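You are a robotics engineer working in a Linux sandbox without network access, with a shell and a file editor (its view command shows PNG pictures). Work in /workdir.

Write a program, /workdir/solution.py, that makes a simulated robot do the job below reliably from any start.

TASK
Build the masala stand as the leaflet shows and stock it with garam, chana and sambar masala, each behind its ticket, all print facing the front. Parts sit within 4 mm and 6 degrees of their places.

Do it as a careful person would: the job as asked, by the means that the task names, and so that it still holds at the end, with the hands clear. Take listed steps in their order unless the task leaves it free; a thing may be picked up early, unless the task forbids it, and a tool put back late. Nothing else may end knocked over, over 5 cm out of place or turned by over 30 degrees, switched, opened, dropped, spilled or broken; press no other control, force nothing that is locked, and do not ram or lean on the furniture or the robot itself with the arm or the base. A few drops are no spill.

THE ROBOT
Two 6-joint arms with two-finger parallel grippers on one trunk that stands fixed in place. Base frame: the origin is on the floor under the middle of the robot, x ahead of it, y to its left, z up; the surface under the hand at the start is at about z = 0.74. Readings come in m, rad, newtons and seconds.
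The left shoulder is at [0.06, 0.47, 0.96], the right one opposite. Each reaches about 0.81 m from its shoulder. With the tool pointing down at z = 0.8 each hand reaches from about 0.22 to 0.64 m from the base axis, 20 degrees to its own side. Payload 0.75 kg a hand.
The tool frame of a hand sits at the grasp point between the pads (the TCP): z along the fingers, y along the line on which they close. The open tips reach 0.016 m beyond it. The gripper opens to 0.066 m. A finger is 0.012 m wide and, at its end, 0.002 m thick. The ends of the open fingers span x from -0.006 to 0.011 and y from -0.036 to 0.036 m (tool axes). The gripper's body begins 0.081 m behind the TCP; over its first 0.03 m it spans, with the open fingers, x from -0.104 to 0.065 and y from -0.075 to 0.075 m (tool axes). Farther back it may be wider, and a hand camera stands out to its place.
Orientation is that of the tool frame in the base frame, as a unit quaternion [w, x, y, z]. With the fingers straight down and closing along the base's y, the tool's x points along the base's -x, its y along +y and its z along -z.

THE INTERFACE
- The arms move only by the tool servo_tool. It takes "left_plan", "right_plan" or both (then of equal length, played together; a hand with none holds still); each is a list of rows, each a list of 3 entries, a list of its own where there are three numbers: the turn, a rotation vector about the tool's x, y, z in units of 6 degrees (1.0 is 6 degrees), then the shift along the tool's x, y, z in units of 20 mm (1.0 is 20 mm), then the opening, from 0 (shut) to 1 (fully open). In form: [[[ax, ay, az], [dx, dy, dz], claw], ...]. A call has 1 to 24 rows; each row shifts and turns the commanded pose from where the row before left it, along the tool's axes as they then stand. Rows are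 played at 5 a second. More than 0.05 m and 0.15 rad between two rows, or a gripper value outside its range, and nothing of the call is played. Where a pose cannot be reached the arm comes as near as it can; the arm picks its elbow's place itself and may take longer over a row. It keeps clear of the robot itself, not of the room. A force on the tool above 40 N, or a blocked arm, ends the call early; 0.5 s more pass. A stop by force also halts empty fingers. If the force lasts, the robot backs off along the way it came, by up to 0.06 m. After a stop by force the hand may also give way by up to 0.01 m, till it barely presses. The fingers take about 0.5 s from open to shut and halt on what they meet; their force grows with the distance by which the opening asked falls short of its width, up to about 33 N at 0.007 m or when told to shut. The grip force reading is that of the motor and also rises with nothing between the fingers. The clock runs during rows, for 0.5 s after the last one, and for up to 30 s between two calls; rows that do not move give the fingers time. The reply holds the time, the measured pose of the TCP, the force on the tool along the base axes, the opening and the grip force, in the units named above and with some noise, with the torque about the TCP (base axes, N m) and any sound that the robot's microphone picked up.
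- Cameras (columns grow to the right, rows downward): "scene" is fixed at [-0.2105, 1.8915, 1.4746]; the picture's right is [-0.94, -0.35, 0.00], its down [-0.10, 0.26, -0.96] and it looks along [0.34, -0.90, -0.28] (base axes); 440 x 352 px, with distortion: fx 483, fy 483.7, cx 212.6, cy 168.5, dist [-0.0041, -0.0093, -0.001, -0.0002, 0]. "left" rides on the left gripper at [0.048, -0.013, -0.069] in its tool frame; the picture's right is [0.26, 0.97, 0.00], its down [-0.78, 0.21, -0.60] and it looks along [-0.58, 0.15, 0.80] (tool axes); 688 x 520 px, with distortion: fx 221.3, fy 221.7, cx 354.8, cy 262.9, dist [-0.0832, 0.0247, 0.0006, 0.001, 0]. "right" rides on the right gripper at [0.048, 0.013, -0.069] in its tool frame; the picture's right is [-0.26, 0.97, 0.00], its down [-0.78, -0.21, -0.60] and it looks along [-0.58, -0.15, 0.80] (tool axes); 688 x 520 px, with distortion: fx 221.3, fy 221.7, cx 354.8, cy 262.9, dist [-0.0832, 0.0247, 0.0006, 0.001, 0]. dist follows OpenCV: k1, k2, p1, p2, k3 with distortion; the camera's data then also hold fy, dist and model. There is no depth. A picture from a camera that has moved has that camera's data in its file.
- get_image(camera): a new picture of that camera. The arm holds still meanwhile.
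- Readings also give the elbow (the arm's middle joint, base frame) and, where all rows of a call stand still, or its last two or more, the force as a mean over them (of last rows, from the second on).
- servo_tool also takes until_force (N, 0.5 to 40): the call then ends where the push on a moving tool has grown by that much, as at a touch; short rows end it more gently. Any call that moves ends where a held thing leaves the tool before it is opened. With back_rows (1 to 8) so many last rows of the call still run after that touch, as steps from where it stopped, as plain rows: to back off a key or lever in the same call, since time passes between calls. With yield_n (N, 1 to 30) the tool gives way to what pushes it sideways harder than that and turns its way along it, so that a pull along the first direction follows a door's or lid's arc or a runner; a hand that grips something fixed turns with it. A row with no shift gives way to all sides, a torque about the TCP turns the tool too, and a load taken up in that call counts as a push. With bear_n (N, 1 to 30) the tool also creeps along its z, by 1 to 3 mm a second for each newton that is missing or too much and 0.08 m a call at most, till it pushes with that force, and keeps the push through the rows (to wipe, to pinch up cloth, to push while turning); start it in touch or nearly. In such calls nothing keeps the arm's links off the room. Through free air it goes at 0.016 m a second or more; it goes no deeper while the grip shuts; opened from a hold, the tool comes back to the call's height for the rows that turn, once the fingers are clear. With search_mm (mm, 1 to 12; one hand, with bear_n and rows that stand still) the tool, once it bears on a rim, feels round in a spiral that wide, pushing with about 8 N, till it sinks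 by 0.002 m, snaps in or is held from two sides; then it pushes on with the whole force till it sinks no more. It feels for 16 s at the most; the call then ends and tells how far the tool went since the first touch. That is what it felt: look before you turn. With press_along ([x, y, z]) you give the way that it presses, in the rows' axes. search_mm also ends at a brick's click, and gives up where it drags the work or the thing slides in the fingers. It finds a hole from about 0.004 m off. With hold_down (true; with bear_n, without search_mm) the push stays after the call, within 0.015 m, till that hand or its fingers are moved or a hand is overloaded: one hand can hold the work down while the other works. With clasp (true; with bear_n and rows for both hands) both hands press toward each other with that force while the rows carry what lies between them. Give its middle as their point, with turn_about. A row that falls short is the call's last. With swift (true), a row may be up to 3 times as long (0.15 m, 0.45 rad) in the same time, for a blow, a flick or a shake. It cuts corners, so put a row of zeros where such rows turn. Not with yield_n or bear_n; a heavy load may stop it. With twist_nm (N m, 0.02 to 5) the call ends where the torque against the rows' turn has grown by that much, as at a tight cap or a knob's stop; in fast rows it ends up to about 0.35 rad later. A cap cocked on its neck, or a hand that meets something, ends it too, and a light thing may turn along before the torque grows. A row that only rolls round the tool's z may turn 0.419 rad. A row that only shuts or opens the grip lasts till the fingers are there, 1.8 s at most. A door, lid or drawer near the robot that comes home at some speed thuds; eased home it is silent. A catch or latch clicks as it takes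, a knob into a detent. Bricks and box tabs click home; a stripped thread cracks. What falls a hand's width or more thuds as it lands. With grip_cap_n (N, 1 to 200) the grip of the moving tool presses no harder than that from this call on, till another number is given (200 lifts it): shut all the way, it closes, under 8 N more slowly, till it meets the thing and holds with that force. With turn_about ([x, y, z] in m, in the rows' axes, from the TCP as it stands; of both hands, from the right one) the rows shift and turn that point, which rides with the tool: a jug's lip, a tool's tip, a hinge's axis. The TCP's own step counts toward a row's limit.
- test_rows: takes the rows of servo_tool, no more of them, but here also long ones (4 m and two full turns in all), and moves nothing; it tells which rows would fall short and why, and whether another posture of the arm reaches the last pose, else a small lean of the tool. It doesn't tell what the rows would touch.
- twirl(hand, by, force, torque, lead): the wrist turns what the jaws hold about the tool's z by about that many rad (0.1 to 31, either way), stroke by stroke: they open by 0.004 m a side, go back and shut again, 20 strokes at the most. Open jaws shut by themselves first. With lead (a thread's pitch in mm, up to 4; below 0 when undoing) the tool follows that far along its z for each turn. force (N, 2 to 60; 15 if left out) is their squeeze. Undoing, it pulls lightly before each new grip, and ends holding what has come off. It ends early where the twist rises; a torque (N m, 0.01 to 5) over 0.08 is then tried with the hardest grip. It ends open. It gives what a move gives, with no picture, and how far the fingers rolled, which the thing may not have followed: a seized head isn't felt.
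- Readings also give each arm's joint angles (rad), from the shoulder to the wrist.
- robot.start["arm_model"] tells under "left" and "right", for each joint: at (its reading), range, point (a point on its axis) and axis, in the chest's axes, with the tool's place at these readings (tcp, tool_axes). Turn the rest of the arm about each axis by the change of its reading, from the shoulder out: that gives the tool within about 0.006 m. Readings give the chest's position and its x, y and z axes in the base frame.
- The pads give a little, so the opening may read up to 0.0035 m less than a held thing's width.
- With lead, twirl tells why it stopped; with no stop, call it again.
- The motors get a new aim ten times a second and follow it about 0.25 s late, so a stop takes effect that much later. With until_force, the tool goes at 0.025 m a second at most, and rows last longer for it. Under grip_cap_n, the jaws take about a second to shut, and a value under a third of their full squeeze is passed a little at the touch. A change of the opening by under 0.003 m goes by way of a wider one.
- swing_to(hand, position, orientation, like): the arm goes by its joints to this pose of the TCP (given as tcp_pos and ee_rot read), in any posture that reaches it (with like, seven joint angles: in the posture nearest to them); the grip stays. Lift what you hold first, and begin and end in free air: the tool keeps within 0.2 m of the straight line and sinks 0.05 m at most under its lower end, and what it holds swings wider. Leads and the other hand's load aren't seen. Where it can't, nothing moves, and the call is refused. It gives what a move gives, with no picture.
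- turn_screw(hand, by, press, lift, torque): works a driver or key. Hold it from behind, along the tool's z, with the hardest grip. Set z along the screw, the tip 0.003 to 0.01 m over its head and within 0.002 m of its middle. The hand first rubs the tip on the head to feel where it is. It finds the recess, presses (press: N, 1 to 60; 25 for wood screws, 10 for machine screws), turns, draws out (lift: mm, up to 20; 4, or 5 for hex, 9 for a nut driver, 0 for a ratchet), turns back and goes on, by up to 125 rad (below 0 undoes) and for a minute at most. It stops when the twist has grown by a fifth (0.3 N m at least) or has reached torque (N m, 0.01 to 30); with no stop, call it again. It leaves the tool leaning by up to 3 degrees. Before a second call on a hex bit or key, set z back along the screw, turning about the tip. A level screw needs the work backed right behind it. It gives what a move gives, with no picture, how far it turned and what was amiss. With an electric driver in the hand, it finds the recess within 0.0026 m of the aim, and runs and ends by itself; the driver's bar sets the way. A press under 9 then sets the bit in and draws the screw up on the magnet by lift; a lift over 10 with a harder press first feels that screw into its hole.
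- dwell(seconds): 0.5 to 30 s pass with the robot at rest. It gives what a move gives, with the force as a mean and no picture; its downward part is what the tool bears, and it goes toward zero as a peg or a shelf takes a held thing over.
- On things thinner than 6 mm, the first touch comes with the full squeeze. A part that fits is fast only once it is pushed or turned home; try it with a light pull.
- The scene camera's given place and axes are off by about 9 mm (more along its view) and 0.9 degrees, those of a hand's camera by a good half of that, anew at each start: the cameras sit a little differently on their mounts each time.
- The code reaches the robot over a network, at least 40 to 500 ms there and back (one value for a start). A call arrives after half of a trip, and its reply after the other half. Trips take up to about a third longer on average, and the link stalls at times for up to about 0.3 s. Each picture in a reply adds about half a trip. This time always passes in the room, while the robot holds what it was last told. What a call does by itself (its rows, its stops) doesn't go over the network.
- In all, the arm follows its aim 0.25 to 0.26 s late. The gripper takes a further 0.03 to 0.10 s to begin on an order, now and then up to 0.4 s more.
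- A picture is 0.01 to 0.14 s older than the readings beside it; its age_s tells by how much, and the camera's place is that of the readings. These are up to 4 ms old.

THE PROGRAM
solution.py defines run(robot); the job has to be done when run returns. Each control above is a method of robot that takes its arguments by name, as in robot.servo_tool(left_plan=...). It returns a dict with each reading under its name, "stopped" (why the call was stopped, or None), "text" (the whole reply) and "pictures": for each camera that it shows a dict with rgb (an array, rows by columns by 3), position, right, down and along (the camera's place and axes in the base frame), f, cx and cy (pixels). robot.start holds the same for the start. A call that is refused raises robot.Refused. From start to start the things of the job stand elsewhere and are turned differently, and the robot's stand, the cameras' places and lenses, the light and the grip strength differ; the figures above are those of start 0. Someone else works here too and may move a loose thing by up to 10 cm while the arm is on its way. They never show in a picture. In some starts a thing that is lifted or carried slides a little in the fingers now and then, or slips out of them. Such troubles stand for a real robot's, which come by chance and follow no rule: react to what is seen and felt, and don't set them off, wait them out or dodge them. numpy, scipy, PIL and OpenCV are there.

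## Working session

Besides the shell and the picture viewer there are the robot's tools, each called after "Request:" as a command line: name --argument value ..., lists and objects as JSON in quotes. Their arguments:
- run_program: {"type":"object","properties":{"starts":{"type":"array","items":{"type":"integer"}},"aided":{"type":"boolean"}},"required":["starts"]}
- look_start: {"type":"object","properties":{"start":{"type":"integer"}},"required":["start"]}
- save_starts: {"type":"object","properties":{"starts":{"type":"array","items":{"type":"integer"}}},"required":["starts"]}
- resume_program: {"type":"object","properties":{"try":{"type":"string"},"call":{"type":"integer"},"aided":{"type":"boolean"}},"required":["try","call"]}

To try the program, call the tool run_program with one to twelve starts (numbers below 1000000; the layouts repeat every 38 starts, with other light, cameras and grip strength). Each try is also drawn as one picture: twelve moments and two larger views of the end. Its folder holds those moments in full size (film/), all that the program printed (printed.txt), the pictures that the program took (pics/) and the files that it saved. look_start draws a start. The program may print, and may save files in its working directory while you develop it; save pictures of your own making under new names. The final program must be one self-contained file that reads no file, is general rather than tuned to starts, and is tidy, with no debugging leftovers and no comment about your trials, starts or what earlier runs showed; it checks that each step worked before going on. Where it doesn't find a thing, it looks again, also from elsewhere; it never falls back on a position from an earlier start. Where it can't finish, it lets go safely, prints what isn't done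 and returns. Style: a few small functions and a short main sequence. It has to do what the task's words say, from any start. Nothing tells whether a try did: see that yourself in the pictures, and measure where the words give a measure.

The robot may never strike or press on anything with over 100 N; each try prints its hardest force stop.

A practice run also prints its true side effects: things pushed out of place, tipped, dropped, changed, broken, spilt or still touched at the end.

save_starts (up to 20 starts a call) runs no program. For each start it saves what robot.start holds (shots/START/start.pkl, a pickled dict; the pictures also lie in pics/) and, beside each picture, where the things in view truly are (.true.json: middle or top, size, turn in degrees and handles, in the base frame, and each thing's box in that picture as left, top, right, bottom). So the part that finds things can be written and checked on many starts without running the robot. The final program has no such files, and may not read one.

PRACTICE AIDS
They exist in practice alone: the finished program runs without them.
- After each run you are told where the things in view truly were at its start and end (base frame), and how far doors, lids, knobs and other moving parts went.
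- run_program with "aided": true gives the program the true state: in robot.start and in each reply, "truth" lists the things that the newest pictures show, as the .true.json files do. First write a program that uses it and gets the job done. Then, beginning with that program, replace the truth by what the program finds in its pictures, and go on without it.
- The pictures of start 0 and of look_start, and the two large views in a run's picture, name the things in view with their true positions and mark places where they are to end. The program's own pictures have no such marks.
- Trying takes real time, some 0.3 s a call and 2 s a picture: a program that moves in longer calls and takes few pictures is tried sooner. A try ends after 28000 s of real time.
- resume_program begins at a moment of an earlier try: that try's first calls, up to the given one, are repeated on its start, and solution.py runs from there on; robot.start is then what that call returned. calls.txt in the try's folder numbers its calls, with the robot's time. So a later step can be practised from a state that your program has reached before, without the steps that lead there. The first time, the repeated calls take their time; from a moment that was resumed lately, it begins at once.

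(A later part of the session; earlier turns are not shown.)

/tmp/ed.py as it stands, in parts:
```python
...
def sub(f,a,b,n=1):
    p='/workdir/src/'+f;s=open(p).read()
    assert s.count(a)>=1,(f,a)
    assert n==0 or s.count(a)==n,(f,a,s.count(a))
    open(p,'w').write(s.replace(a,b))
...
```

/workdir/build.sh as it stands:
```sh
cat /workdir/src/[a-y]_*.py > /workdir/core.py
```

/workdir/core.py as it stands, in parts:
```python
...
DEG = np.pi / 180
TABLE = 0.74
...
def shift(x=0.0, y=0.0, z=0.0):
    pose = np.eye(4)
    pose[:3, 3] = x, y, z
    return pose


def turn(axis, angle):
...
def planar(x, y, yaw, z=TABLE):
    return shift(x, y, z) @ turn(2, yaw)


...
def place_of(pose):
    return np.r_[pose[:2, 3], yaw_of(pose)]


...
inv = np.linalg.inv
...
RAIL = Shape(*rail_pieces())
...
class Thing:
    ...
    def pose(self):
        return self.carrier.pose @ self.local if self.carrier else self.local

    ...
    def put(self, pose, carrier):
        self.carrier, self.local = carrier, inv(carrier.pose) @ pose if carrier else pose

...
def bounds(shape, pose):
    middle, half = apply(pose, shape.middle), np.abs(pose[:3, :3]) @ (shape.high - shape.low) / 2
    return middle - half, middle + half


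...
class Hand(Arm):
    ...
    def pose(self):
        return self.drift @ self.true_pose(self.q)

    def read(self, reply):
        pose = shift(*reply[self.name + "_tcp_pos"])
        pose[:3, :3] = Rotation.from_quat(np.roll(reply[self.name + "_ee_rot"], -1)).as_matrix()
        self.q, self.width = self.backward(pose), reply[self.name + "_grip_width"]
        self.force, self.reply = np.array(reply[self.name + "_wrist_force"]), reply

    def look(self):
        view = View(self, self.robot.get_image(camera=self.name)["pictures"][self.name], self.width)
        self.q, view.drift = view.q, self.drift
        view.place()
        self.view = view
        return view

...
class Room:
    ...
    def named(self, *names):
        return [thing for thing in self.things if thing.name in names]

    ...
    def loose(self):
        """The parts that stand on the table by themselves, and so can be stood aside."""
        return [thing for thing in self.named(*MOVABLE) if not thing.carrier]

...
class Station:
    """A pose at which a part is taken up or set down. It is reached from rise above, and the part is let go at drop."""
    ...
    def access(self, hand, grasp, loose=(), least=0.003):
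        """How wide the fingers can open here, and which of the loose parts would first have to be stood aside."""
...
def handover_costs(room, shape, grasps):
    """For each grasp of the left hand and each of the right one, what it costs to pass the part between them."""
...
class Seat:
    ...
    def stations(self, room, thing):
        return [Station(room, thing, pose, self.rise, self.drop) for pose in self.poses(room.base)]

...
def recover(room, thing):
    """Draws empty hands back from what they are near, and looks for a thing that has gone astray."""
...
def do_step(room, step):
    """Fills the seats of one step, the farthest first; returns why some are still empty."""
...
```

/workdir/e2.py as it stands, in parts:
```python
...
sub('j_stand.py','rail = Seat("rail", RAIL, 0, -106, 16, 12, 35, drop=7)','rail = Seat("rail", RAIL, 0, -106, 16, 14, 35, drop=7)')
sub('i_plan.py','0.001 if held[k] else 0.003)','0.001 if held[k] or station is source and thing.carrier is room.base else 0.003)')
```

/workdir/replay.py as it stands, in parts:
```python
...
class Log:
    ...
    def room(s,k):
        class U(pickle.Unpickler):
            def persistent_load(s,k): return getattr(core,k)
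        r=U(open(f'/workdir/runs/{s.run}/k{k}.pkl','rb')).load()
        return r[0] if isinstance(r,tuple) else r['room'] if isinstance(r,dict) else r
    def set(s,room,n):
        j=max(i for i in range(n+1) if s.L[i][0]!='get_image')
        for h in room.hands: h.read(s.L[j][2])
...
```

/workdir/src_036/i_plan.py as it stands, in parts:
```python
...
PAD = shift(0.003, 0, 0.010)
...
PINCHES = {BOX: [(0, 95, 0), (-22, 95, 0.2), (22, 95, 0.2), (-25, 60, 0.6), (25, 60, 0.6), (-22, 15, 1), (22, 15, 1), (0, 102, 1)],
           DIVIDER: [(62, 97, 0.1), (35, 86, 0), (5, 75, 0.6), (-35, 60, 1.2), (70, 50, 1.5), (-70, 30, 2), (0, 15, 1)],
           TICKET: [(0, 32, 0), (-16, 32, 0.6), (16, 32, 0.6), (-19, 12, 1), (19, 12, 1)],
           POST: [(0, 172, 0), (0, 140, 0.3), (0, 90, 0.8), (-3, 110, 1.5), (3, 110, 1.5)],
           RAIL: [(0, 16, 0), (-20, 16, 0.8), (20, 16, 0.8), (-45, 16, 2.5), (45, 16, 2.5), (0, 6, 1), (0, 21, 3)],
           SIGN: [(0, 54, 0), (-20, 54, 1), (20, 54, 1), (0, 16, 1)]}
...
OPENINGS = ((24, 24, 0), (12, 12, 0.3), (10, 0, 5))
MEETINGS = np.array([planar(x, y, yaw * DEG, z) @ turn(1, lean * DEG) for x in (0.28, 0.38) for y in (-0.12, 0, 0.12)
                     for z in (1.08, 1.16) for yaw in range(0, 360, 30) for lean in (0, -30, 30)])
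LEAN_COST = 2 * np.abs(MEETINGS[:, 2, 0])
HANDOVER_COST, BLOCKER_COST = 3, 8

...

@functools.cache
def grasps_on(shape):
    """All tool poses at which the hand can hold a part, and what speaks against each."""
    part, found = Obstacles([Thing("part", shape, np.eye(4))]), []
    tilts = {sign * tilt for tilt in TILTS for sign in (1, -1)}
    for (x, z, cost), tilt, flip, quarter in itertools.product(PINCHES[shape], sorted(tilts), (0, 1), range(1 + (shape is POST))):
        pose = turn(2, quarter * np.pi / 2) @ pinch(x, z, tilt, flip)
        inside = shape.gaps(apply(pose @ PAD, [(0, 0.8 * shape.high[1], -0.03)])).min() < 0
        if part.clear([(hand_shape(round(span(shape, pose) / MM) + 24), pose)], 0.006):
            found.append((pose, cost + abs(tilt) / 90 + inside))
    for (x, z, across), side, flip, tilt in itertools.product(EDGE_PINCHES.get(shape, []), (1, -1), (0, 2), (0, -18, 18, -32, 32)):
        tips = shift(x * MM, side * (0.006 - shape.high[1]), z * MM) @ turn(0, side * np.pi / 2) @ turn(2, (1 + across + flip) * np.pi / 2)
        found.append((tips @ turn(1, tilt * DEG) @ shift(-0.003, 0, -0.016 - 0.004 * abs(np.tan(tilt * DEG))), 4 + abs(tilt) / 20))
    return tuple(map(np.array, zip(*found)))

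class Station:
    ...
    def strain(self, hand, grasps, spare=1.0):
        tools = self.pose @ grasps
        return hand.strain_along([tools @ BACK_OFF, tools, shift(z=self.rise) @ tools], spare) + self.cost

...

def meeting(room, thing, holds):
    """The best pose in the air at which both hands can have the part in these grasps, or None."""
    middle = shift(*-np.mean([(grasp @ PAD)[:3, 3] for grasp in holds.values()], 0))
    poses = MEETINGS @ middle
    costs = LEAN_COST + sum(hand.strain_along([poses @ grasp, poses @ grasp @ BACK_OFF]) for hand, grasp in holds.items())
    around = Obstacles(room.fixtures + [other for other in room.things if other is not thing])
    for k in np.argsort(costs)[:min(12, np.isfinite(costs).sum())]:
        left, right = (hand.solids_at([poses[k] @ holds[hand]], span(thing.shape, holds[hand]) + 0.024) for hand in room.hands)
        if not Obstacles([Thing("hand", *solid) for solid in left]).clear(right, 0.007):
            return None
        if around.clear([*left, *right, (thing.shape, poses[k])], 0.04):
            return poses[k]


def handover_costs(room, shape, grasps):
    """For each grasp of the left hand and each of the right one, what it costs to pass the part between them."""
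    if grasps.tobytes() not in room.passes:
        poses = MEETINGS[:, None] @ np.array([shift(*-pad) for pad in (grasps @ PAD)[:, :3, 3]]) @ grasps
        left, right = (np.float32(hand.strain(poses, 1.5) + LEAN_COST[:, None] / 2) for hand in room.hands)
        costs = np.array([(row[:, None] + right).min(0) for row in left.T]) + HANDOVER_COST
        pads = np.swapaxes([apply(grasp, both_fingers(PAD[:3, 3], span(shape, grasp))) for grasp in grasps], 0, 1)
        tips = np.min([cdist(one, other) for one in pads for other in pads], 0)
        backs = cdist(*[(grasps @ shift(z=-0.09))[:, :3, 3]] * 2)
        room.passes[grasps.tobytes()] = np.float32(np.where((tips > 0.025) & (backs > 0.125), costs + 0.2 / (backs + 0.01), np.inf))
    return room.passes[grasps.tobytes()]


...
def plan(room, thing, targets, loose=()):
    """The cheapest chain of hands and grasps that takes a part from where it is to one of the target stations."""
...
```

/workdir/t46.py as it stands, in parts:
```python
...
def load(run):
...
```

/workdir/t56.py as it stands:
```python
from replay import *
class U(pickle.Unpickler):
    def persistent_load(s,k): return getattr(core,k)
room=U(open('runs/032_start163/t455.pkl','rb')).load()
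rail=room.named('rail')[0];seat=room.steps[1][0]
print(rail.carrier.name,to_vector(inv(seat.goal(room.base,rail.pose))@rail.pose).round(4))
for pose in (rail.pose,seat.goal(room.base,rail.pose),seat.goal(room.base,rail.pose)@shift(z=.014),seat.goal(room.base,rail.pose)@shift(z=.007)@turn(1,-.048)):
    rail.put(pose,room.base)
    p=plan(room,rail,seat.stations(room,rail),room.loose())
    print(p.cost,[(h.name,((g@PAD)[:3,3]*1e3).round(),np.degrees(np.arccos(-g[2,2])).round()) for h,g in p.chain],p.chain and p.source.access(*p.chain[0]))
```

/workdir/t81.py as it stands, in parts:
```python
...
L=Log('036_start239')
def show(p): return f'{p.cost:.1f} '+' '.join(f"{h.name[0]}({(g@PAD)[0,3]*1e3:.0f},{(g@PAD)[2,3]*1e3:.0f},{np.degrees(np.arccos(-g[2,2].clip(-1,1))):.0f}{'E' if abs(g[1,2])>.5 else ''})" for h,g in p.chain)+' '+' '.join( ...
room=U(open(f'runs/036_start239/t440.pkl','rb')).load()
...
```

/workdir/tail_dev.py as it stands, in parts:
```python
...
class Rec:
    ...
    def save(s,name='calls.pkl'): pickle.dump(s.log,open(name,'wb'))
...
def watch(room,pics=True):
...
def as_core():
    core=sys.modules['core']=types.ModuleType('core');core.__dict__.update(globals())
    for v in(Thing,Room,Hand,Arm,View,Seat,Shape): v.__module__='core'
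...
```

```bash
cd /workdir; grep -n "MEETINGS\|LEAN_COST" src/*.py | cut -c1-170; python - <<'E'
from ed import *
sub('i_plan.py','''MEETINGS = np.array([planar(x, y, yaw * DEG, z) @ turn(1, lean * DEG) for x in (0.28, 0.38) for y in (-0.12, 0, 0.12)
                     for z in (1.08, 1.16) for yaw in range(0, 360, 30) for lean in (0, -30, 30)])
LEAN_COST = 2 * np.abs(MEETINGS[:, 2, 0])
''','')
sub('i_plan.py','''def meeting(room, thing, holds):
    """The best pose in the air at which both hands can have the part in these grasps, or None."""
    middle = shift(*-np.mean([(grasp @ PAD)[:3, 3] for grasp in holds.values()], 0))
    poses = MEETINGS @ middle
    costs = LEAN_COST + sum(''','''@functools.cache
def meetings(shape):
    """Poses in the air at which a part may change hands, and what speaks against each. The rail may be rolled, to turn it over."""
    leans = [turn(1, lean * DEG) for lean in (0, -30, 30)] + [turn(0, roll * DEG) for roll in (60, 90, 120) if shape is RAIL]
    poses = np.array([planar(x, y, yaw * DEG, z) @ lean for x in (0.28, 0.38) for y in (-0.12, 0, 0.12) for z in (1.08, 1.16)
                      for yaw in range(0, 360, 30) for lean in leans])
    return poses, np.abs(poses[:, 2, :2]) @ (2, 8)


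def meeting(room, thing, holds):
    """The best pose in the air at which both hands can have the part in these grasps, or None."""
    poses, own = meetings(thing.shape)
    poses = poses @ shift(*-np.mean([(grasp @ PAD)[:3, 3] for grasp in holds.values()], 0))
    costs = own + sum(''')
sub('i_plan.py','''        poses = MEETINGS[:, None] @ np.array([shift(*-pad) for pad in (grasps @ PAD)[:, :3, 3]]) @ grasps
        left, right = (np.float32(hand.strain(poses, 1.5) + LEAN_COST[:, None] / 2) for hand in room.hands)''','''        poses, own = meetings(shape)
        poses = poses[:, None] @ np.array([shift(*-pad) for pad in (grasps @ PAD)[:, :3, 3]]) @ grasps
        left, right = (np.float32(hand.strain(poses, 1.5) + own[:, None] / 2) for hand in room.hands)''')
E
sh build.sh; cat > t82.py <<'E'
from replay import *
import time
class U(pickle.Unpickler):
    def persistent_load(s,k): return getattr(core,k)
def show(p): return f'{p.cost:.1f} '+' '.join(f"{h.name[0]}({(g@PAD)[0,3]*1e3:.0f},{(g@PAD)[2,3]*1e3:.0f},{np.degrees(np.arccos(-g[2,2].clip(-1,1))):.0f}{'E' if abs(g[1,2])>.5 else ''})" for h,g in p.chain)+' '+' '.join(t.name for t in p.blockers)
room=U(open(f'runs/036_start239/t476.pkl','rb')).load()
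rail=room.named('rail')[0];seat=room.steps[1][0]
middle=shift(*RAIL.middle);x,y,yaw=place_of(rail.pose);print(x,y,yaw)
for a in range(0,360,90):
    Q=planar(x,y,yaw)@middle@turn(0,a*DEG)@inv(middle);Q=shift(z=TABLE-bounds(RAIL,Q)[0][2])@Q
    rail.put(Q,None);t=time.time();p=plan(room,rail,seat.stations(room,rail),room.loose())
    print(a,Q[2,:3].round(1),show(p),round(time.time()-t,1))
    for A,B in zip(p.chain,p.chain[1:]): print('   ',meeting(room,rail,dict([A,B]))[:3].round(2).tolist())
room=U(open(f'runs/036_start239/k420.pkl','rb')).load()
rail=room.named('rail')[0];seat=room.steps[1][0];print(place_of(rail.pose))
for c in (3,6,12,30):
    core.PINCHES[RAIL][-1]=(0,21,c);core.grasps_on.cache_clear();room.passes={}
    print(c,show(plan(room,rail,seat.stations(room,rail),room.loose())))
E
OMP_NUM_THREADS=1 python t82.py 2>&1 | head -60
```

```text
src/i_plan.py:17:MEETINGS = np.array([planar(x, y, yaw * DEG, z) @ turn(1, lean * DEG) for x in (0.28, 0.38) for y in (-0.12, 0, 0.12)
src/i_plan.py:19:LEAN_COST = 2 * np.abs(MEETINGS[:, 2, 0])
src/i_plan.py:78:    poses = MEETINGS @ middle
src/i_plan.py:79:    costs = LEAN_COST + sum(hand.strain_along([poses @ grasp, poses @ grasp @ BACK_OFF]) for hand, grasp in holds.items())
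src/i_plan.py:92:        poses = MEETINGS[:, None] @ np.array([shift(*-pad) for pad in (grasps @ PAD)[:, :3, 3]]) @ grasps
src/i_plan.py:93:        left, right = (np.float32(hand.strain(poses, 1.5) + LEAN_COST[:, None] / 2) for hand in room.hands)
0.5456873917863361 -0.0021521451337024916 1.5597754881181491
0 [0. 0. 1.] 10.1 l(45,16,45) r(0,16,20)  0.9
    [[0.5, -0.87, 0.0, 0.27], [0.87, 0.5, 0.0, -0.02], [0.0, 0.0, 1.0, 1.06]]
90 [0. 1. 0.] 12.6 l(50,10,90E) r(0,16,20)  0.1
    [[0.87, -0.5, 0.0, 0.26], [0.5, 0.87, 0.0, -0.13], [0.0, 0.0, 1.0, 1.07]]
180 [ 0.  0. -1.] inf   0.0
270 [ 0. -1. -0.] 12.8 l(50,10,90E) r(0,16,20)  0.1
    [[-0.87, -0.5, 0.0, 0.3], [0.5, -0.87, 0.0, -0.13], [0.0, 0.0, 1.0, 1.07]]
[0.6 0.6 3.1]
3 7.2 l(0,21,28) 
6 10.5 l(45,16,28) r(0,16,20) 
12 10.5 l(45,16,28) r(0,16,20) 
30 10.5 l(45,16,28) r(0,16,20) 
```

```bash
cd /workdir; cat > t83.py <<'E'
from replay import *
import time
class U(pickle.Unpickler):
    def persistent_load(s,k): return getattr(core,k)
nm=lambda g:f"({(g@PAD)[0,3]*1e3:.0f},{(g@PAD)[2,3]*1e3:.0f},{np.degrees(np.arccos(-g[2,2].clip(-1,1))):.0f}{'E' if abs(g[1,2])>.5 else ''})"
room=U(open(f'runs/036_start239/t476.pkl','rb')).load()
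rail=room.named('rail')[0];seat=room.steps[1][0]
middle=shift(*RAIL.middle);x,y,yaw=place_of(rail.pose)
Q=planar(x,y,yaw)@middle@turn(0,np.pi)@inv(middle);rail.put(Q,None)
G,own=grasps_on(RAIL);S=Station(room,rail,Q);passes=handover_costs(room,RAIL,G)
for i,h in enumerate(room.hands):
    s=S.strain(h,G)
    for k in np.flatnonzero(np.isfinite(s)):
        if G[k][2,2]>.3: print(h.name,nm(G[k]),round(s[k],1),S.access(h,G[k],room.loose()).cost,(passes.T if i else passes)[k].min().round(1))
print(sorted(set(nm(g) for g in G if g[2,2]>0.1)))
E
OMP_NUM_THREADS=1 python t83.py 2>&1 | head -70
```

```text
right (-45,16,135) 1.0 inf 4.4
['(-20,16,160)', '(-45,16,135)', '(-45,16,160)', '(0,16,160)', '(0,21,160)', '(0,6,135)', '(0,6,160)', '(20,16,160)', '(45,16,135)', '(45,16,160)']
```

```bash
cd /workdir; python - <<'E'
from ed import *
sub('i_plan.py','''(45, 16, 2.5), (0, 6, 1), (0, 21, 3)],''','''(45, 16, 2.5), (0, 6, 1), (0, 21, 8),
                  (-20, 5, 2), (20, 5, 2), (-45, 5, 3.5), (45, 5, 3.5)],''')
E
sh build.sh; sed -i 's/^for c in (3,6,12,30):/for c in ():/' t82.py; OMP_NUM_THREADS=1 python t82.py 2>&1 | head -60;  OMP_NUM_THREADS=1 python t56.py 2>&1 | head; cat > t84.py <<'E'
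from replay import *
import time
def show(p): return f'{p.cost:.1f} '+' '.join(f"{h.name[0]}({(g@PAD)[0,3]*1e3:.0f},{(g@PAD)[2,3]*1e3:.0f},{np.degrees(np.arccos(-g[2,2].clip(-1,1))):.0f}{'E' if abs(g[1,2])>.5 else ''})" for h,g in p.chain)+' '+' '.join(t.name for t in p.blockers)
class U(pickle.Unpickler):
    def persistent_load(s,k): return getattr(core,k)
for f in sorted(glob.glob('runs/03[56]_*/printed.txt')):
    k=next(l.split()[0] for l in open(f) if '==== rail' in l);was=next(l for l in open(f) if l.split()[:2]==[k,'plan'])
    room=U(open(f[:-11]+f'k{k}.pkl','rb')).load();rail=room.named('rail')[0];seat=room.steps[1][0]
    t=time.time();a=show(plan(room,rail,seat.stations(room,rail),room.loose()));t=time.time()-t
    rail.put(rail.pose@shift(*RAIL.middle)@turn(0,np.pi)@shift(*-RAIL.middle),None)
    print(f[5:17],was.strip()[4:],'|',a,f'{t:.1f}s','| flipped',show(plan(room,rail,seat.stations(room,rail),room.loose())))
E
OMP_NUM_THREADS=1 python t84.py 2>&1 | head -40
```

```text
0.5456873917863361 -0.0021521451337024916 1.5597754881181491
0 [0. 0. 1.] 10.1 l(45,16,45) r(0,16,20)  1.1
    [[0.5, -0.87, 0.0, 0.27], [0.87, 0.5, 0.0, -0.02], [0.0, 0.0, 1.0, 1.06]]
90 [0. 1. 0.] 12.6 l(50,10,90E) r(0,16,20)  0.1
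    [[0.87, -0.5, 0.0, 0.26], [0.5, 0.87, 0.0, -0.13], [0.0, 0.0, 1.0, 1.07]]
180 [ 0.  0. -1.] 12.6 l(45,5,135) r(0,16,20)  0.1
    [[0.5, -0.87, 0.0, 0.27], [0.87, 0.5, 0.0, -0.14], [0.0, 0.0, 1.0, 1.15]]
270 [ 0. -1. -0.] 12.8 l(50,10,90E) r(0,16,20)  0.1
    [[-0.87, -0.5, 0.0, 0.3], [0.5, -0.87, 0.0, -0.13], [0.0, 0.0, 1.0, 1.07]]
[0.6 0.6 3.1]
base [-0. -0.  0. -0. -0. -0.]
2.4652983844472844 [('right', array([ 0.,  0., 16.]), np.float64(20.0))] Access(cost=inf, opening=np.float64(0.034), blockers=[])
20.478714219766818 [('left', array([ 0.,  0., 21.]), np.float64(20.0))] Access(cost=inf, opening=np.float64(0.034), blockers=[])
2.2289761109591755 [('right', array([ 0.,  0., 16.]), np.float64(20.0))] Access(cost=0, opening=np.float64(0.048), blockers=[])
2.2375843708456875 [('right', array([ 0.,  0., 16.]), np.float64(20.0))] Access(cost=inf, opening=np.float64(0.034), blockers=[])
035_start205 plan 0.8 rail l (0,16,0,camup) | 0.8 l(0,16,0)  0.8s | flipped 11.1 l(-20,5,160) r(20,16,0) 
035_start206 plan 0.6 rail r (0,16,0,camdn) | 0.6 r(0,16,0)  0.6s | flipped 11.8 r(20,5,160) l(-20,16,10) 
035_start208 plan 0.9 rail l (0,16,0,camup) | 0.9 l(0,16,0)  0.6s | flipped 12.3 l(20,5,160) r(-20,16,20) 
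035_start211 plan 0.8 rail l (0,16,0,camup) | 0.8 l(0,16,0)  0.7s | flipped 11.3 l(20,5,160) r(-20,16,0) 
035_start213 plan 9.3 rail rl (-45,16,45,camup) (0,16,20,camdn) | 9.3 r(-45,16,45) l(0,16,20)  0.9s | flipped 11.0 r(-20,5,135) l(20,16,0) 
035_start214 plan 1.4 rail l (0,16,10,camdn) | 1.4 l(0,16,10)  0.7s | flipped 11.1 l(20,5,160) r(-20,16,0) 
035_start216 plan 7.1 rail r (0,21,28,camdn) | 9.5 r(-45,16,28) l(0,16,20)  0.8s | flipped 11.5 r(-20,5,160) l(20,16,0) 
035_start217 plan 10.3 rail rl (-45,16,28,camdn) (0,16,20,camup) | 10.3 r(-45,16,28) l(0,16,20)  0.7s | flipped 11.3 r(-20,5,160) l(20,16,0) 
035_start219 plan 0.9 rail r (0,16,0,camup) | 0.9 r(0,16,0)  0.7s | flipped 11.1 r(-20,5,160) l(20,16,0) 
035_start226 plan 0.5 rail r (0,16,0,camdn) | 0.5 r(0,16,0)  0.6s | flipped 11.7 r(-45,5,135) l(0,16,20) 
036_start229 plan 1.1 rail r (0,16,10,camdn) | 1.1 r(0,16,10)  0.6s | flipped 11.3 r(-20,5,160) l(20,16,0) 
036_start233 plan 1.6 rail r (0,16,20,camdn) | 1.6 r(0,16,20)  0.6s | flipped 11.4 r(-20,5,160) l(20,16,0) 
036_start239 plan 7.2 rail l (0,21,28,camdn) | 10.5 l(45,16,28) r(0,16,20)  0.9s | flipped 12.1 l(-20,5,135) r(20,16,35) 
036_start241 plan 1.5 rail r (0,16,20,camdn) | 1.5 r(0,16,20)  0.7s | flipped 11.4 r(-20,5,160) l(20,16,0) 
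036_start248 plan 2.3 rail r (0,16,10,camdn) | 2.3 r(0,16,10)  0.7s | flipped inf  
036_start256 plan 1.0 rail l (0,16,10,camdn) | 1.0 l(0,16,10)  0.7s | flipped 17.3 l(0,6,160) r(-45,16,52) l(0,16,20) 
036_start258 plan 0.8 rail l (0,16,0,camup) | 0.8 l(0,16,0)  0.7s | flipped 11.2 l(-20,5,160) r(20,16,0) 
036_start259 plan 0.9 rail l (0,16,0,camup) | 0.9 l(0,16,0)  0.6s | flipped 12.2 l(20,5,160) r(-20,16,20) 
036_start260 plan 1.0 rail r (0,16,10,camdn) | 1.0 r(0,16,10)  0.6s | flipped 11.4 r(-20,5,160) l(20,16,0) 
036_start262 plan 9.1 rail rl (-45,16,45,camup) (0,16,20,camdn) | 9.1 r(-45,16,45) l(0,16,20)  0.7s | flipped 11.0 r(-20,5,135) l(20,16,0) 
```

```bash
cd /workdir; sed -n '436,444p' runs/036_start239/calls.txt | cut -c1-200; cat mk.sh; sed -n 1,75p src/g_hand.py; sed -n 1,40p src/h_room.py
```

```text
436 866.3 s servo_tool
437 870.9 s servo_tool
438 870.9 s get_image
439 871.0 s get_image
440 874.3 s servo_tool
441 876.0 s servo_tool
442 881.5 s servo_tool
443 886.0 s servo_tool
444 890.1 s servo_tool
cd /workdir; sh build.sh; cat core.py tail_dev.py > solution.py
# ---------------------------------------------------------------- moving a hand

FULL_WIDTH, FULL_SQUEEZE = 0.066, 200
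FRICTION = np.array([1.5, 8.5, 6, 1.5, 2, 2.5]) * 0.001
SAG = np.array([0, 1.15, 0.6, 0, 3, 0]) * 0.001
LOAD_FRICTION = np.array([0, 1.15, 0, 0, 0, 0]) * 0.001
FOREARM_SHAPE = Shape(brick(80, 80, 330, z=-300))
FINGER = np.array([(-2, 0, 16), (8, 0, 16), (-2, 2.5, 16), (8, 2.5, 16), (-27, 6, -50), (29, 6, -50), (-27, 22, -50), (29, 22, -50),
                   (-20, 32, -42), (23, 32, -42), (-20, 7, -81), (20, 7, -81), (-20, 32, -81), (20, 32, -81)]) * MM


@functools.cache
def hand_shape(width_mm):
    body = [block((-30, 27), (-75, 75), (-115, -81)), block((-35, 35), (-38, 38), (-200, -115)),
            prism((-25, 25), (-27, -115), (-27, -150), (-100, -150), (-120, -126), (-106, -95)),
            prism((-26, 26), (27, -81), (27, -105), (66, -105), (68, -78), (56, -62), (40, -72))]
    return Shape(*both_fingers(FINGER, width_mm * MM), *body)


def bounds(shape, pose):
    middle, half = apply(pose, shape.middle), np.abs(pose[:3, :3]) @ (shape.high - shape.low) / 2
    return middle - half, middle + half


def gap_from(points, shape, reach):
    points = points[((points > shape.low - reach) & (points < shape.high + reach)).all(1)]
    return shape.gaps(points).min(initial=reach)


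class Obstacles:
    """Things as they stand now, ready for distance checks."""

    def __init__(self, things):
        self.solids = [(thing, inv(thing.pose)) for thing in things]
        self.low, self.high = np.swapaxes([bounds(thing.shape, thing.pose) for thing in things], 0, 1)

    def near(self, solids, reach):
        """The things within reach of the given shapes at their poses, each with its distance; below zero where they overlap."""
        for shape, pose in solids:
            low, high = bounds(shape, pose)
            for k in np.flatnonzero(((low - reach < self.high) & (high + reach > self.low)).all(1)):
                thing, back = self.solids[k]
                gap = min(gap_from(apply(back @ pose, shape.edges[0][::2]), thing.shape, reach),
                          gap_from(apply(inv(back @ pose), thing.shape.edges[0][::2]), shape, reach))
                if gap < reach:
                    yield thing, gap

    def gap(self, solids, reach=0.03):
        return min((gap for _, gap in self.near(solids, reach)), default=reach)

    def clear(self, solids, reach):
        return not any(self.near(solids, reach))


def apart(start, end):
    """Roughly how far the hand travels between two sets of joint readings."""
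    return np.abs(end - start) @ (0.6, 0.6, 0.45, 0.25, 0.3, 0.25)


def steps_to(start, end, length):
    """Joint readings on the even way from start to end, about so far apart at the tool."""
    count = int(apart(start, end) / length / 1.5) + 1
    return list(start + np.outer(np.arange(1, count + 1) / count, end - start))


def straightened(stops, clear):
    """Joint readings along a way, without the stops that can be skipped and with a pause at the others."""
    last = next(k for k in range(len(stops) - 1, 0, -1) if k == 1 or clear(stops[0], stops[k]))
    return steps_to(stops[0], stops[last], 0.04) + ([stops[last]] + straightened(stops[last:], clear) if stops[last + 1:] else [])


class Hand(Arm):
    """An arm that can be moved, with what it holds."""

    def __init__(self, robot, name, side):
# ---------------------------------------------------------------- the room and looking at it

WALL_VIEW = 0.55, 0.3, 1.2, 0, 65
REST = 0.30, 0.58, 1.15, 0, 0
SURVEY = [(0.30, 0.10, 1.06, 0, 0), (0.40, 0.16, 1.06, 75, 0), (0.47, 0.18, 1.06, -15, 10), (0.56, 0.36, 1.08, 0, 12),
          (0.54, 0.62, 1.08, -50, 5), (0.42, 0.44, 1.08, 0, -5), (0.30, 0.40, 1.08, 0, -5)]
STOCK = {"sign": 1, **dict.fromkeys(RACKED, 1), "rail": 1, "other": 2, **dict.fromkeys(LANES, 3)}


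class Room:
    """Both hands, everything that has been found, and the steps of the job."""

    def __init__(self, robot):
        self.hands = [Hand(robot, "left", 1), Hand(robot, "right", -1)]
        self.things, self.steps, self.passes = [], leaflet_steps(), {}
        self.base = self.table = None
        self.fixtures = [Thing("table", Shape(brick(900, 1900, 40, x=600, z=-40)), shift(z=TABLE)),
                         Thing("deck", DECK, shift(z=TABLE)), Thing("mast", Shape(brick(300, 130, 900, x=-70)), shift(z=TABLE))]

    def named(self, *names):
        return [thing for thing in self.things if thing.name in names]

    def resting(self):
        """The things that no hand holds, and whose shape is known well enough to go by."""
        return [thing for thing in self.things if thing.carrier not in self.hands and thing.shape is not LEAFLET]

    def loose(self):
        """The parts that stand on the table by themselves, and so can be stood aside."""
        return [thing for thing in self.named(*MOVABLE) if not thing.carrier]

    def other(self, hand):
        return self.hands[hand is self.hands[0]]

    def scene(self):
        """All that may hide something from a camera."""
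        return self.things + self.fixtures[1:] + [part for hand in self.hands for part in hand.body()]

    def obstacles(self, hand, without=(), alone=False):
        """All that a hand must keep clear of; alone, without the other arm."""
        things = [thing for thing in self.things if thing.carrier is not hand and thing not in without]
```

```bash
cd /workdir; sed -n 75,196p src/g_hand.py; sed -n 40,90p src/h_room.py
```

```text
    def __init__(self, robot, name, side):
        super().__init__(name, side)
        self.robot, self.opening, self.held = robot, FULL_WIDTH, None
        self.way, self.drift = np.zeros(6), np.eye(4)
        self.read(robot.start)
        self.order = self.forward(self.q)

    @property
    def pose(self):
        return self.drift @ self.true_pose(self.q)

    def read(self, reply):
        pose = shift(*reply[self.name + "_tcp_pos"])
        pose[:3, :3] = Rotation.from_quat(np.roll(reply[self.name + "_ee_rot"], -1)).as_matrix()
        self.q, self.width = self.backward(pose), reply[self.name + "_grip_width"]
        self.force, self.reply = np.array(reply[self.name + "_wrist_force"]), reply

    def look(self):
        view = View(self, self.robot.get_image(camera=self.name)["pictures"][self.name], self.width)
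        self.q, view.drift = view.q, self.drift
        view.place()
        self.view = view
        return view

    def within_limits(self, q):
        return (q > JOINT_LOW).all() and (q < JOINT_HIGH).all()

    def solids(self, q, width, load=None):
        """The shapes of the hand, its forearm and its load, with their poses at these joint readings."""
        _, wrist, tool = self.drift @ shift(*self.errors[6:9]) @ self.links(q + self.joint_errors(q, self.errors))
        own = [(hand_shape(2 * round(min(width, FULL_WIDTH) / MM / 2)), tool), (FOREARM_SHAPE, wrist)]
        return own + [(load[0], tool @ load[1])] if load else own

    def solids_at(self, tools, width):
        return [solid for tool in tools for solid in self.solids(self.solve(inv(self.drift) @ tool), width)]

    def body(self):
        return [Thing(self.name, shape, pose) for shape, pose in self.solids(self.q, self.width)]

    def send(self, orders, **options):
        """Plays joint orders as rows; returns why it stopped early, or None."""
        poses = [self.order]
        for q in orders:
            poses += between(poses[-1], self.forward(q), 0.045, 0.14)
        steps = [to_vector(inv(a) @ b) for a, b in zip(poses, poses[1:])]
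        rows = [[(s[3:] / (6 * DEG)).tolist(), (s[:3] / 0.02).tolist(), self.opening / FULL_WIDTH] for s in steps]
        for first in range(0, len(rows), 24):
            reply = self.robot.servo_tool(**{self.name + "_plan": rows[first:first + 24]}, **options)
            self.read(reply)
            self.order = self.forward(self.q) if reply["stopped"] else poses[min(first + 24, len(rows))]
            self.check_hold()
            if reply["stopped"]:
                return reply["stopped"]

    def check_hold(self):
        thing = self.held
        if thing and self.width < span(thing.shape, thing.grasp) - 0.0028:
            self.held = None
            thing.put(thing.pose, None)
            raise Trouble(f"the {thing.name} slipped out of the fingers", thing)

    def order_for(self, q):
        """The order that brings each joint to q against its weight and, the way it now moves, its friction."""
        return q + self.way * FRICTION + (self.way * LOAD_FRICTION - SAG) * weight_torques(q)

    def follow(self, path, free=True, **options):
        """Moves through joint readings. In free air, where it ends up tells where its order really stands."""
        orders, last = [], self.q
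        for q in path:
            self.way = np.where(np.abs(q - last) > np.minimum(FRICTION / 2, 0.0025), np.sign(q - last), self.way)
            orders.append(self.order_for(q))
            last = q
        stopped = self.send(orders + [orders[-1]] * (1 + (len(path) > 2)), **options)
        if free and not stopped:
            self.order = self.order @ from_vector(0.65 * to_vector(inv(self.order) @ self.forward(self.order_for(self.q))))
        return stopped

    def glide(self, goal, step=0.015, **options):
        """Moves the tool along a straight line."""
        return self.follow(self.solve(inv(self.drift) @ np.array(between(self.pose, goal, step))), **options)

    def grip(self, opening, squeeze=FULL_SQUEEZE):
        self.opening = min(opening, FULL_WIDTH)
        self.send([self.backward(self.order)] * 3, grip_cap_n=squeeze)

    def raised(self, q, size):
        """Joint readings at random about so far from these, mostly upward and toward the shoulder."""
        pose = self.true_pose(q)
        inward = (self.shoulder - pose[:3, 3]) * (1, 1, 0)
        q = self.solve(shift(*size * (np.random.rand() * 2 * inward + np.random.randn(3) * 0.35 + (0, 0, np.random.uniform(-0.3, 1.4)))) @ pose)
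        return (q + size * np.random.randn(6) * (0, 0, 0, 1, 1.5, 0)).clip(JOINT_LOW + 0.03, JOINT_HIGH - 0.03)

    def route(self, goal, obstacles):
        """A way through the joints from here to the goal that keeps clear of the obstacles. Ways are grown from both ends till two meet."""
        load = self.held and (self.held.shape, self.held.local)
        ends, care = np.array([self.q, goal]), 1
        gaps = np.array([obstacles.gap(self.solids(q, self.width, load)) for q in ends])

        def clear(start, end):
            margin = lambda q: min(0.01 + 0.015 * care, *(gaps - 0.002 + 0.09 * care * apart(q, ends)))
            return all(obstacles.clear(self.solids(q, self.width, load), margin(q)) for q in np.random.permutation(steps_to(start, end, 0.015)))

        ways = [[self.q]], [[goal]]
        for attempt in range(1500):
            care, side = np.clip(1.3 - attempt / 700, 0, 1), attempt % 2
            way = ways[side][int(len(ways[side]) * np.random.rand() ** 2)]
            part, size = np.random.rand(2) ** 2 * min(attempt / 20, 1) * (0.5, 0.25)
            stop = self.raised(way[-1] + part * (ends[1 - side] - way[-1]), size) if attempt else self.q
            if not attempt or clear(way[-1], stop):
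                ways[side].append(way + [stop])
                other = min(ways[1 - side], key=lambda other: apart(other[-1], stop) * np.random.uniform(1, 2))
                if clear(stop, other[-1]):
                    return straightened((way + [stop] + other[::-1])[::1 - 2 * side], clear)
        raise Trouble(f"the {self.name} hand finds no clear way")

    def go(self, goal, obstacles):
        stopped = self.follow(self.route(goal, obstacles))
        self.drift = np.eye(4)
        if stopped:
            raise Trouble(f"the {self.name} hand was stopped: {stopped}")


        things = [thing for thing in self.things if thing.carrier is not hand and thing not in without]
        return Obstacles(self.fixtures + things + ([] if alone else self.other(hand).body()))

    def travel(self, hand, q):
        """Takes a hand to these joint readings, after moving the other one out of its way."""
        other = self.other(hand)
        load = hand.held and (hand.held.shape, hand.held.local)
        sweep = [solid for step in steps_to(hand.q, q, 0.05) for solid in hand.solids(step, hand.width, load)]
        if not other.held and not Obstacles(other.body()).clear(sweep, 0.06):
            self.rest(other)
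        hand.go(q, self.obstacles(hand))

    def stance(self, hand, x, y, z, heading, tilt):
        return hand.solve(aim(x, y * hand.side, z, heading * hand.side, tilt))

    def rest(self, hand):
        hand.go(self.stance(hand, *REST), self.obstacles(hand))


def outlook(bearing, slope, distance, roll):
    """A pose from which a camera sees the origin in the clear part of its picture.

    It looks along the bearing, so far from straight down and rolled about its line of sight."""
    return aim(0, 0, 0, bearing, slope, roll) @ shift(z=-distance) @ turn(1, 12 * DEG)


OUTLOOKS = np.array([outlook(*option) for option in itertools.product(
    range(0, 360, 15), (25, 40, 55, 70), (0.16, 0.21, 0.27, 0.34, 0.42), (-50, 0, 50))])


def clearness(view, thing, scene):
    """How well a view fixes the thing within the plane of its broad face, in pixels for each mm."""
    points, ways = view.edge_points(thing, scene)
    if len(points) < 10:
        return 0
    rows = view.edge_rates(points, ways)[0] @ twist_map(thing.pose @ shift(z=0.02))[:, [0, 2, 4]] / (1, 1, thing.shape.high[0] + 0.03)
    return np.sqrt(np.linalg.eigvalsh(rows.T @ rows)[0].clip(0)) * MM


def vantage(hand, thing, scene, around, merit):
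    """Joint readings, clear of what is around, from which the hand's camera sees a broad face of the thing best."""
    places = shift(*apply(thing.pose, thing.shape.high * (0, 0, 0.5))) @ OUTLOOKS
    tools = places @ shift(*-hand.mount[:3, 3])
    rays = OUTLOOKS[:, :3, 3]
    promise = np.abs(rays @ thing.pose[:3, 1]) / (rays ** 2).sum(1) - 0.3 * hand.strain(tools, 0.6) + np.random.rand(len(rays))
    stances = [hand.q, *hand.solve(tools[np.argsort(-promise)[:np.isfinite(promise).sum()]])]
    view, options = copy.copy(hand.view), [(0, hand.q)]
    view.drift, view.slack = np.eye(4), np.zeros(6)
    for view.q in itertools.islice((q for q in stances if around.clear(hand.solids(q, hand.width), 0.04)), 40):
        view.place()
        options.append((merit(view, thing, scene) - 0.1 * np.abs(view.q - hand.q).max(), view.q))
```

```bash
cd /workdir; cat > tail_resume.py <<'E'
def run(robot):
    robot=Rec(robot);as_core();cv2.setNumThreads(1)
    class U(pickle.Unpickler):
        def persistent_load(s,k): return globals()[k]
    room=U(open('/workdir/runs/036_start239/t440.pkl','rb')).load()
    for h in room.hands: h.robot=robot;h.read(robot.start)
    watch(room)
    try:
        for h in room.hands: h.look()
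        recover(room,room.named('rail')[0])
        print(do_step(room,room.steps[1]));print(len(robot.log)-1,'DONE')
    except (Exception,Enough): traceback.print_exc(file=sys.stdout)
    robot.save()
    print(' '*2500)
E
sh build.sh; cat core.py tail_dev.py tail_resume.py > solution.py; python -c "import ast;ast.parse(open('solution.py').read())"
```

```text
(no output)
```

Request:
resume_program --try "036_start239" --call 440 --aided false

```text
start 239: the program ran to its end; ended at 1083 s after 93 calls; force stops 0; side effects: none; picture: runs/037_start239/film.png
truly, at the start (base frame, m): stepped stand base middle [0.565, -0.009, 0.78], turned 85.0 degrees; lane divider middle [0.571, -0.215, 0.802], turned -91.0 degrees; lane divider middle [0.57, -0.251, 0.802], turned -91.0 degrees; lane divider middle [0.57, -0.287, 0.802], turned -91.0 degrees; lane divider middle [0.569, -0.323, 0.802], turned -91.0 degrees; header post middle [0.516, -0.442, 0.838], turned -93.0 degrees; header post middle [0.566, -0.445, 0.838], turned -93.0 degrees; header sign middle [0.394, -0.052, 0.775], turned -92.0 degrees; ticket rail middle [0.326, -0.016, 0.75], turned -90.0 degrees; price ticket middle [0.383, -0.284, 0.767], turned -82.0 degrees; price ticket middle [0.423, -0.279, 0.767], turned -82.0 degrees; price ticket middle [0.343, -0.29, 0.767], turned -82.0 degrees; organic chana masala box middle [0.341, 0.215, 0.795], turned -32.0 degrees; organic garam masala box middle [0.322, 0.382, 0.795], turned 102.0 degrees; organic sambar masala box middle [0.602, 0.485, 0.795], turned 177.0 degrees; organic garam masala box middle [0.483, 0.255, 0.795], turned -89.0 degrees
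truly, at the end (base frame, m): stepped stand base middle [0.385, -0.013, 0.78], turned 90.0 degrees; lane divider middle [0.384, -0.151, 0.808], turned 90.0 degrees; lane divider middle [0.383, 0.124, 0.808], turned 90.0 degrees; lane divider middle [0.383, -0.059, 0.808], turned 90.0 degrees; lane divider middle [0.383, 0.033, 0.808], turned 90.0 degrees; header post middle [0.516, -0.442, 0.838], turned -93.0 degrees; header post middle [0.566, -0.445, 0.838], turned -93.0 degrees; header sign middle [0.504, -0.559, 0.775], turned 1.0 degrees; ticket rail middle [0.49, -0.013, 0.766], turned 90.0 degrees; price ticket middle [0.423, -0.279, 0.767], turned -82.0 degrees; organic chana masala box middle [0.341, 0.215, 0.795], turned -32.0 degrees; organic garam masala box middle [0.322, 0.382, 0.795], turned 102.0 degrees; organic sambar masala box middle [0.602, 0.485, 0.795], turned 177.0 degrees; organic garam masala box middle [0.483, 0.255, 0.795], turned -89.0 degrees; organic chana masala box middle [0.444, 0.355, 0.795], turned 133.0 degrees; organic sambar masala box middle [0.366, 0.512, 0.795], turned 3.0 degrees
```

```bash
cd /workdir; cut -c1-170 runs/037_start239/printed.txt | head -70
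```

```text
 30 relocated rail True on None tilt 177 -3.3 -53.6 -44.2 | 0.0 -164.9 3.1 l:w0.2 F4,2,1
 30 ==== rail [   0. -106.] t=76 cpu=19
 30 plan 13.6 rail rl (20,5,135,camup) (-20,16,35,camdn)
 33 o1 r d1/5 base:0.69/113
 33 place rail 0.93 -1.4 -0.4 0.0 | -0.0 0.0 0.0 l:w0.2 F4,2,1
 37 o2 r d3/13 base:0.43/51
 37 place rail 0.92 -1.4 -1.1 0.1 | 0.0 -0.0 -0.2 l:w0.2 F4,2,1
 38 at grasp 0.4 -0.1 0.1 | 0.1 -0.1 -0.3 l:w0.2 F4,2,1
 40 plan 8.7 rail rl (20,5,135,camup) (-20,16,35,camdn)
 43 o3 r d0/3 rail*:0.53/59
 43 slid rail 0.76 -6.5 0.0 11.6 | -0.0 2.5 -0.0
 48 o4 l d5/3 rail*:0.66/145
 48 meet 0.6 -0.3 5.4 | -0.0 -0.5 0.3 r:w23.1 F3,6,-3
 50 o5 l d7/15 rail*:0.65/137
 50 meet -1.3 1.1 1.8 | 0.2 -1.0 0.6 r:w23.1 F3,6,-3
 52 o6 l d8/14 rail*:0.68/141
 52 meet -1.0 0.0 -0.7 | -0.2 0.3 -0.2 r:w23.1 F3,6,-3
 57 plan 1.3 rail l (-21,14,34,camdn)
 62 witness 2.32
 66 o7 l d1/4 r d1/4 base:0.72/431 rail*:0.71/285
 66 place base 0.75 0.5 -0.1 -0.0 | 0.0 -0.0 -0.0 l:w23.6 F-5,4,-0
 66 above -1.7 -0.1 77.2 | 0.0 -0.5 0.1 l:w23.6 F-5,4,-0
 66 facing 0.0
 70 o8 l d1/4 r d1/6 base:0.75/348 rail*:0.75/286
 70 slid rail 0.83 8.7 -0.1 -6.0 | 0.0 -0.2 0.2
 70 hover 8.5 -1.0 21.1 | -0.2 0.8 -0.8 l:w23.6 F6,-6,-2
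 74 o9 l d1/3 r d1/5 base:0.70/364 rail*:0.86/293
 74 hover -1.2 -1.8 23.7 | -0.3 0.2 -0.1 l:w23.6 F1,-0,0
 78 o10 l d2/10 r d1/6 base:0.79/344 rail*:0.84/293
 78 hover 0.3 1.6 22.9 | -0.4 -0.1 -0.2 l:w23.6 F-1,1,-3
 79 down -1.8 -0.6 16.1 | -0.8 0.3 -0.0 b 0.0 0.0 0.0  l:w23.6 F-7,7,1
 80 down -4.5 -2.0 14.6 | -0.8 1.0 0.1 b -0.4 0.0 0.6  l:w23.6 F0,1,4
 82 o11 l d2/13 r d1/6 base:0.78/332 rail*:0.86/281
 82 stuck -4.3 -1.9 15.8 | -1.0 -0.0 0.1 l:w23.6 F0,1,4
 83 sweep -0.3 0.9 12.8 | -0.4 0.5 0.0 b -2.1 -0.5 0.3  l:w23.3 F-7,6,0
 84 sweep 0.9 -1.4 10.0 | -0.2 0.7 0.5 b -2.1 -0.5 1.3  l:w23.4 F8,-7,-2
 86 o12 l d2/17 r d1/7 base:0.82/322 divi:0.43/42 rail*:0.84/251
 86 stuck 0.2 -1.2 9.2 | -0.6 3.0 0.8 l:w23.4 F8,-7,-2
 87 sweep 0.3 2.1 5.7 | -0.4 0.7 0.0 b -2.1 -0.7 2.4  l:w23.4 F-7,7,0
 89 o13 l d2/22 r d2/6 base:0.79/314 rail*:0.80/230
 89 there 0.4 1.4 6.7 | -0.8 0.0 -0.5 l:w23.4 F-7,7,0
 93 o14 l d1/2 r d1/6 base:0.80/371
 93 left 0.79 0.5 1.0 1.0 | -0.4 -0.0 -0.4 
 93 sits 0.5 1.0 1.0 | -0.4 -0.0 -0.4 
False
93 DONE
                                                                                                                                                                          
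```

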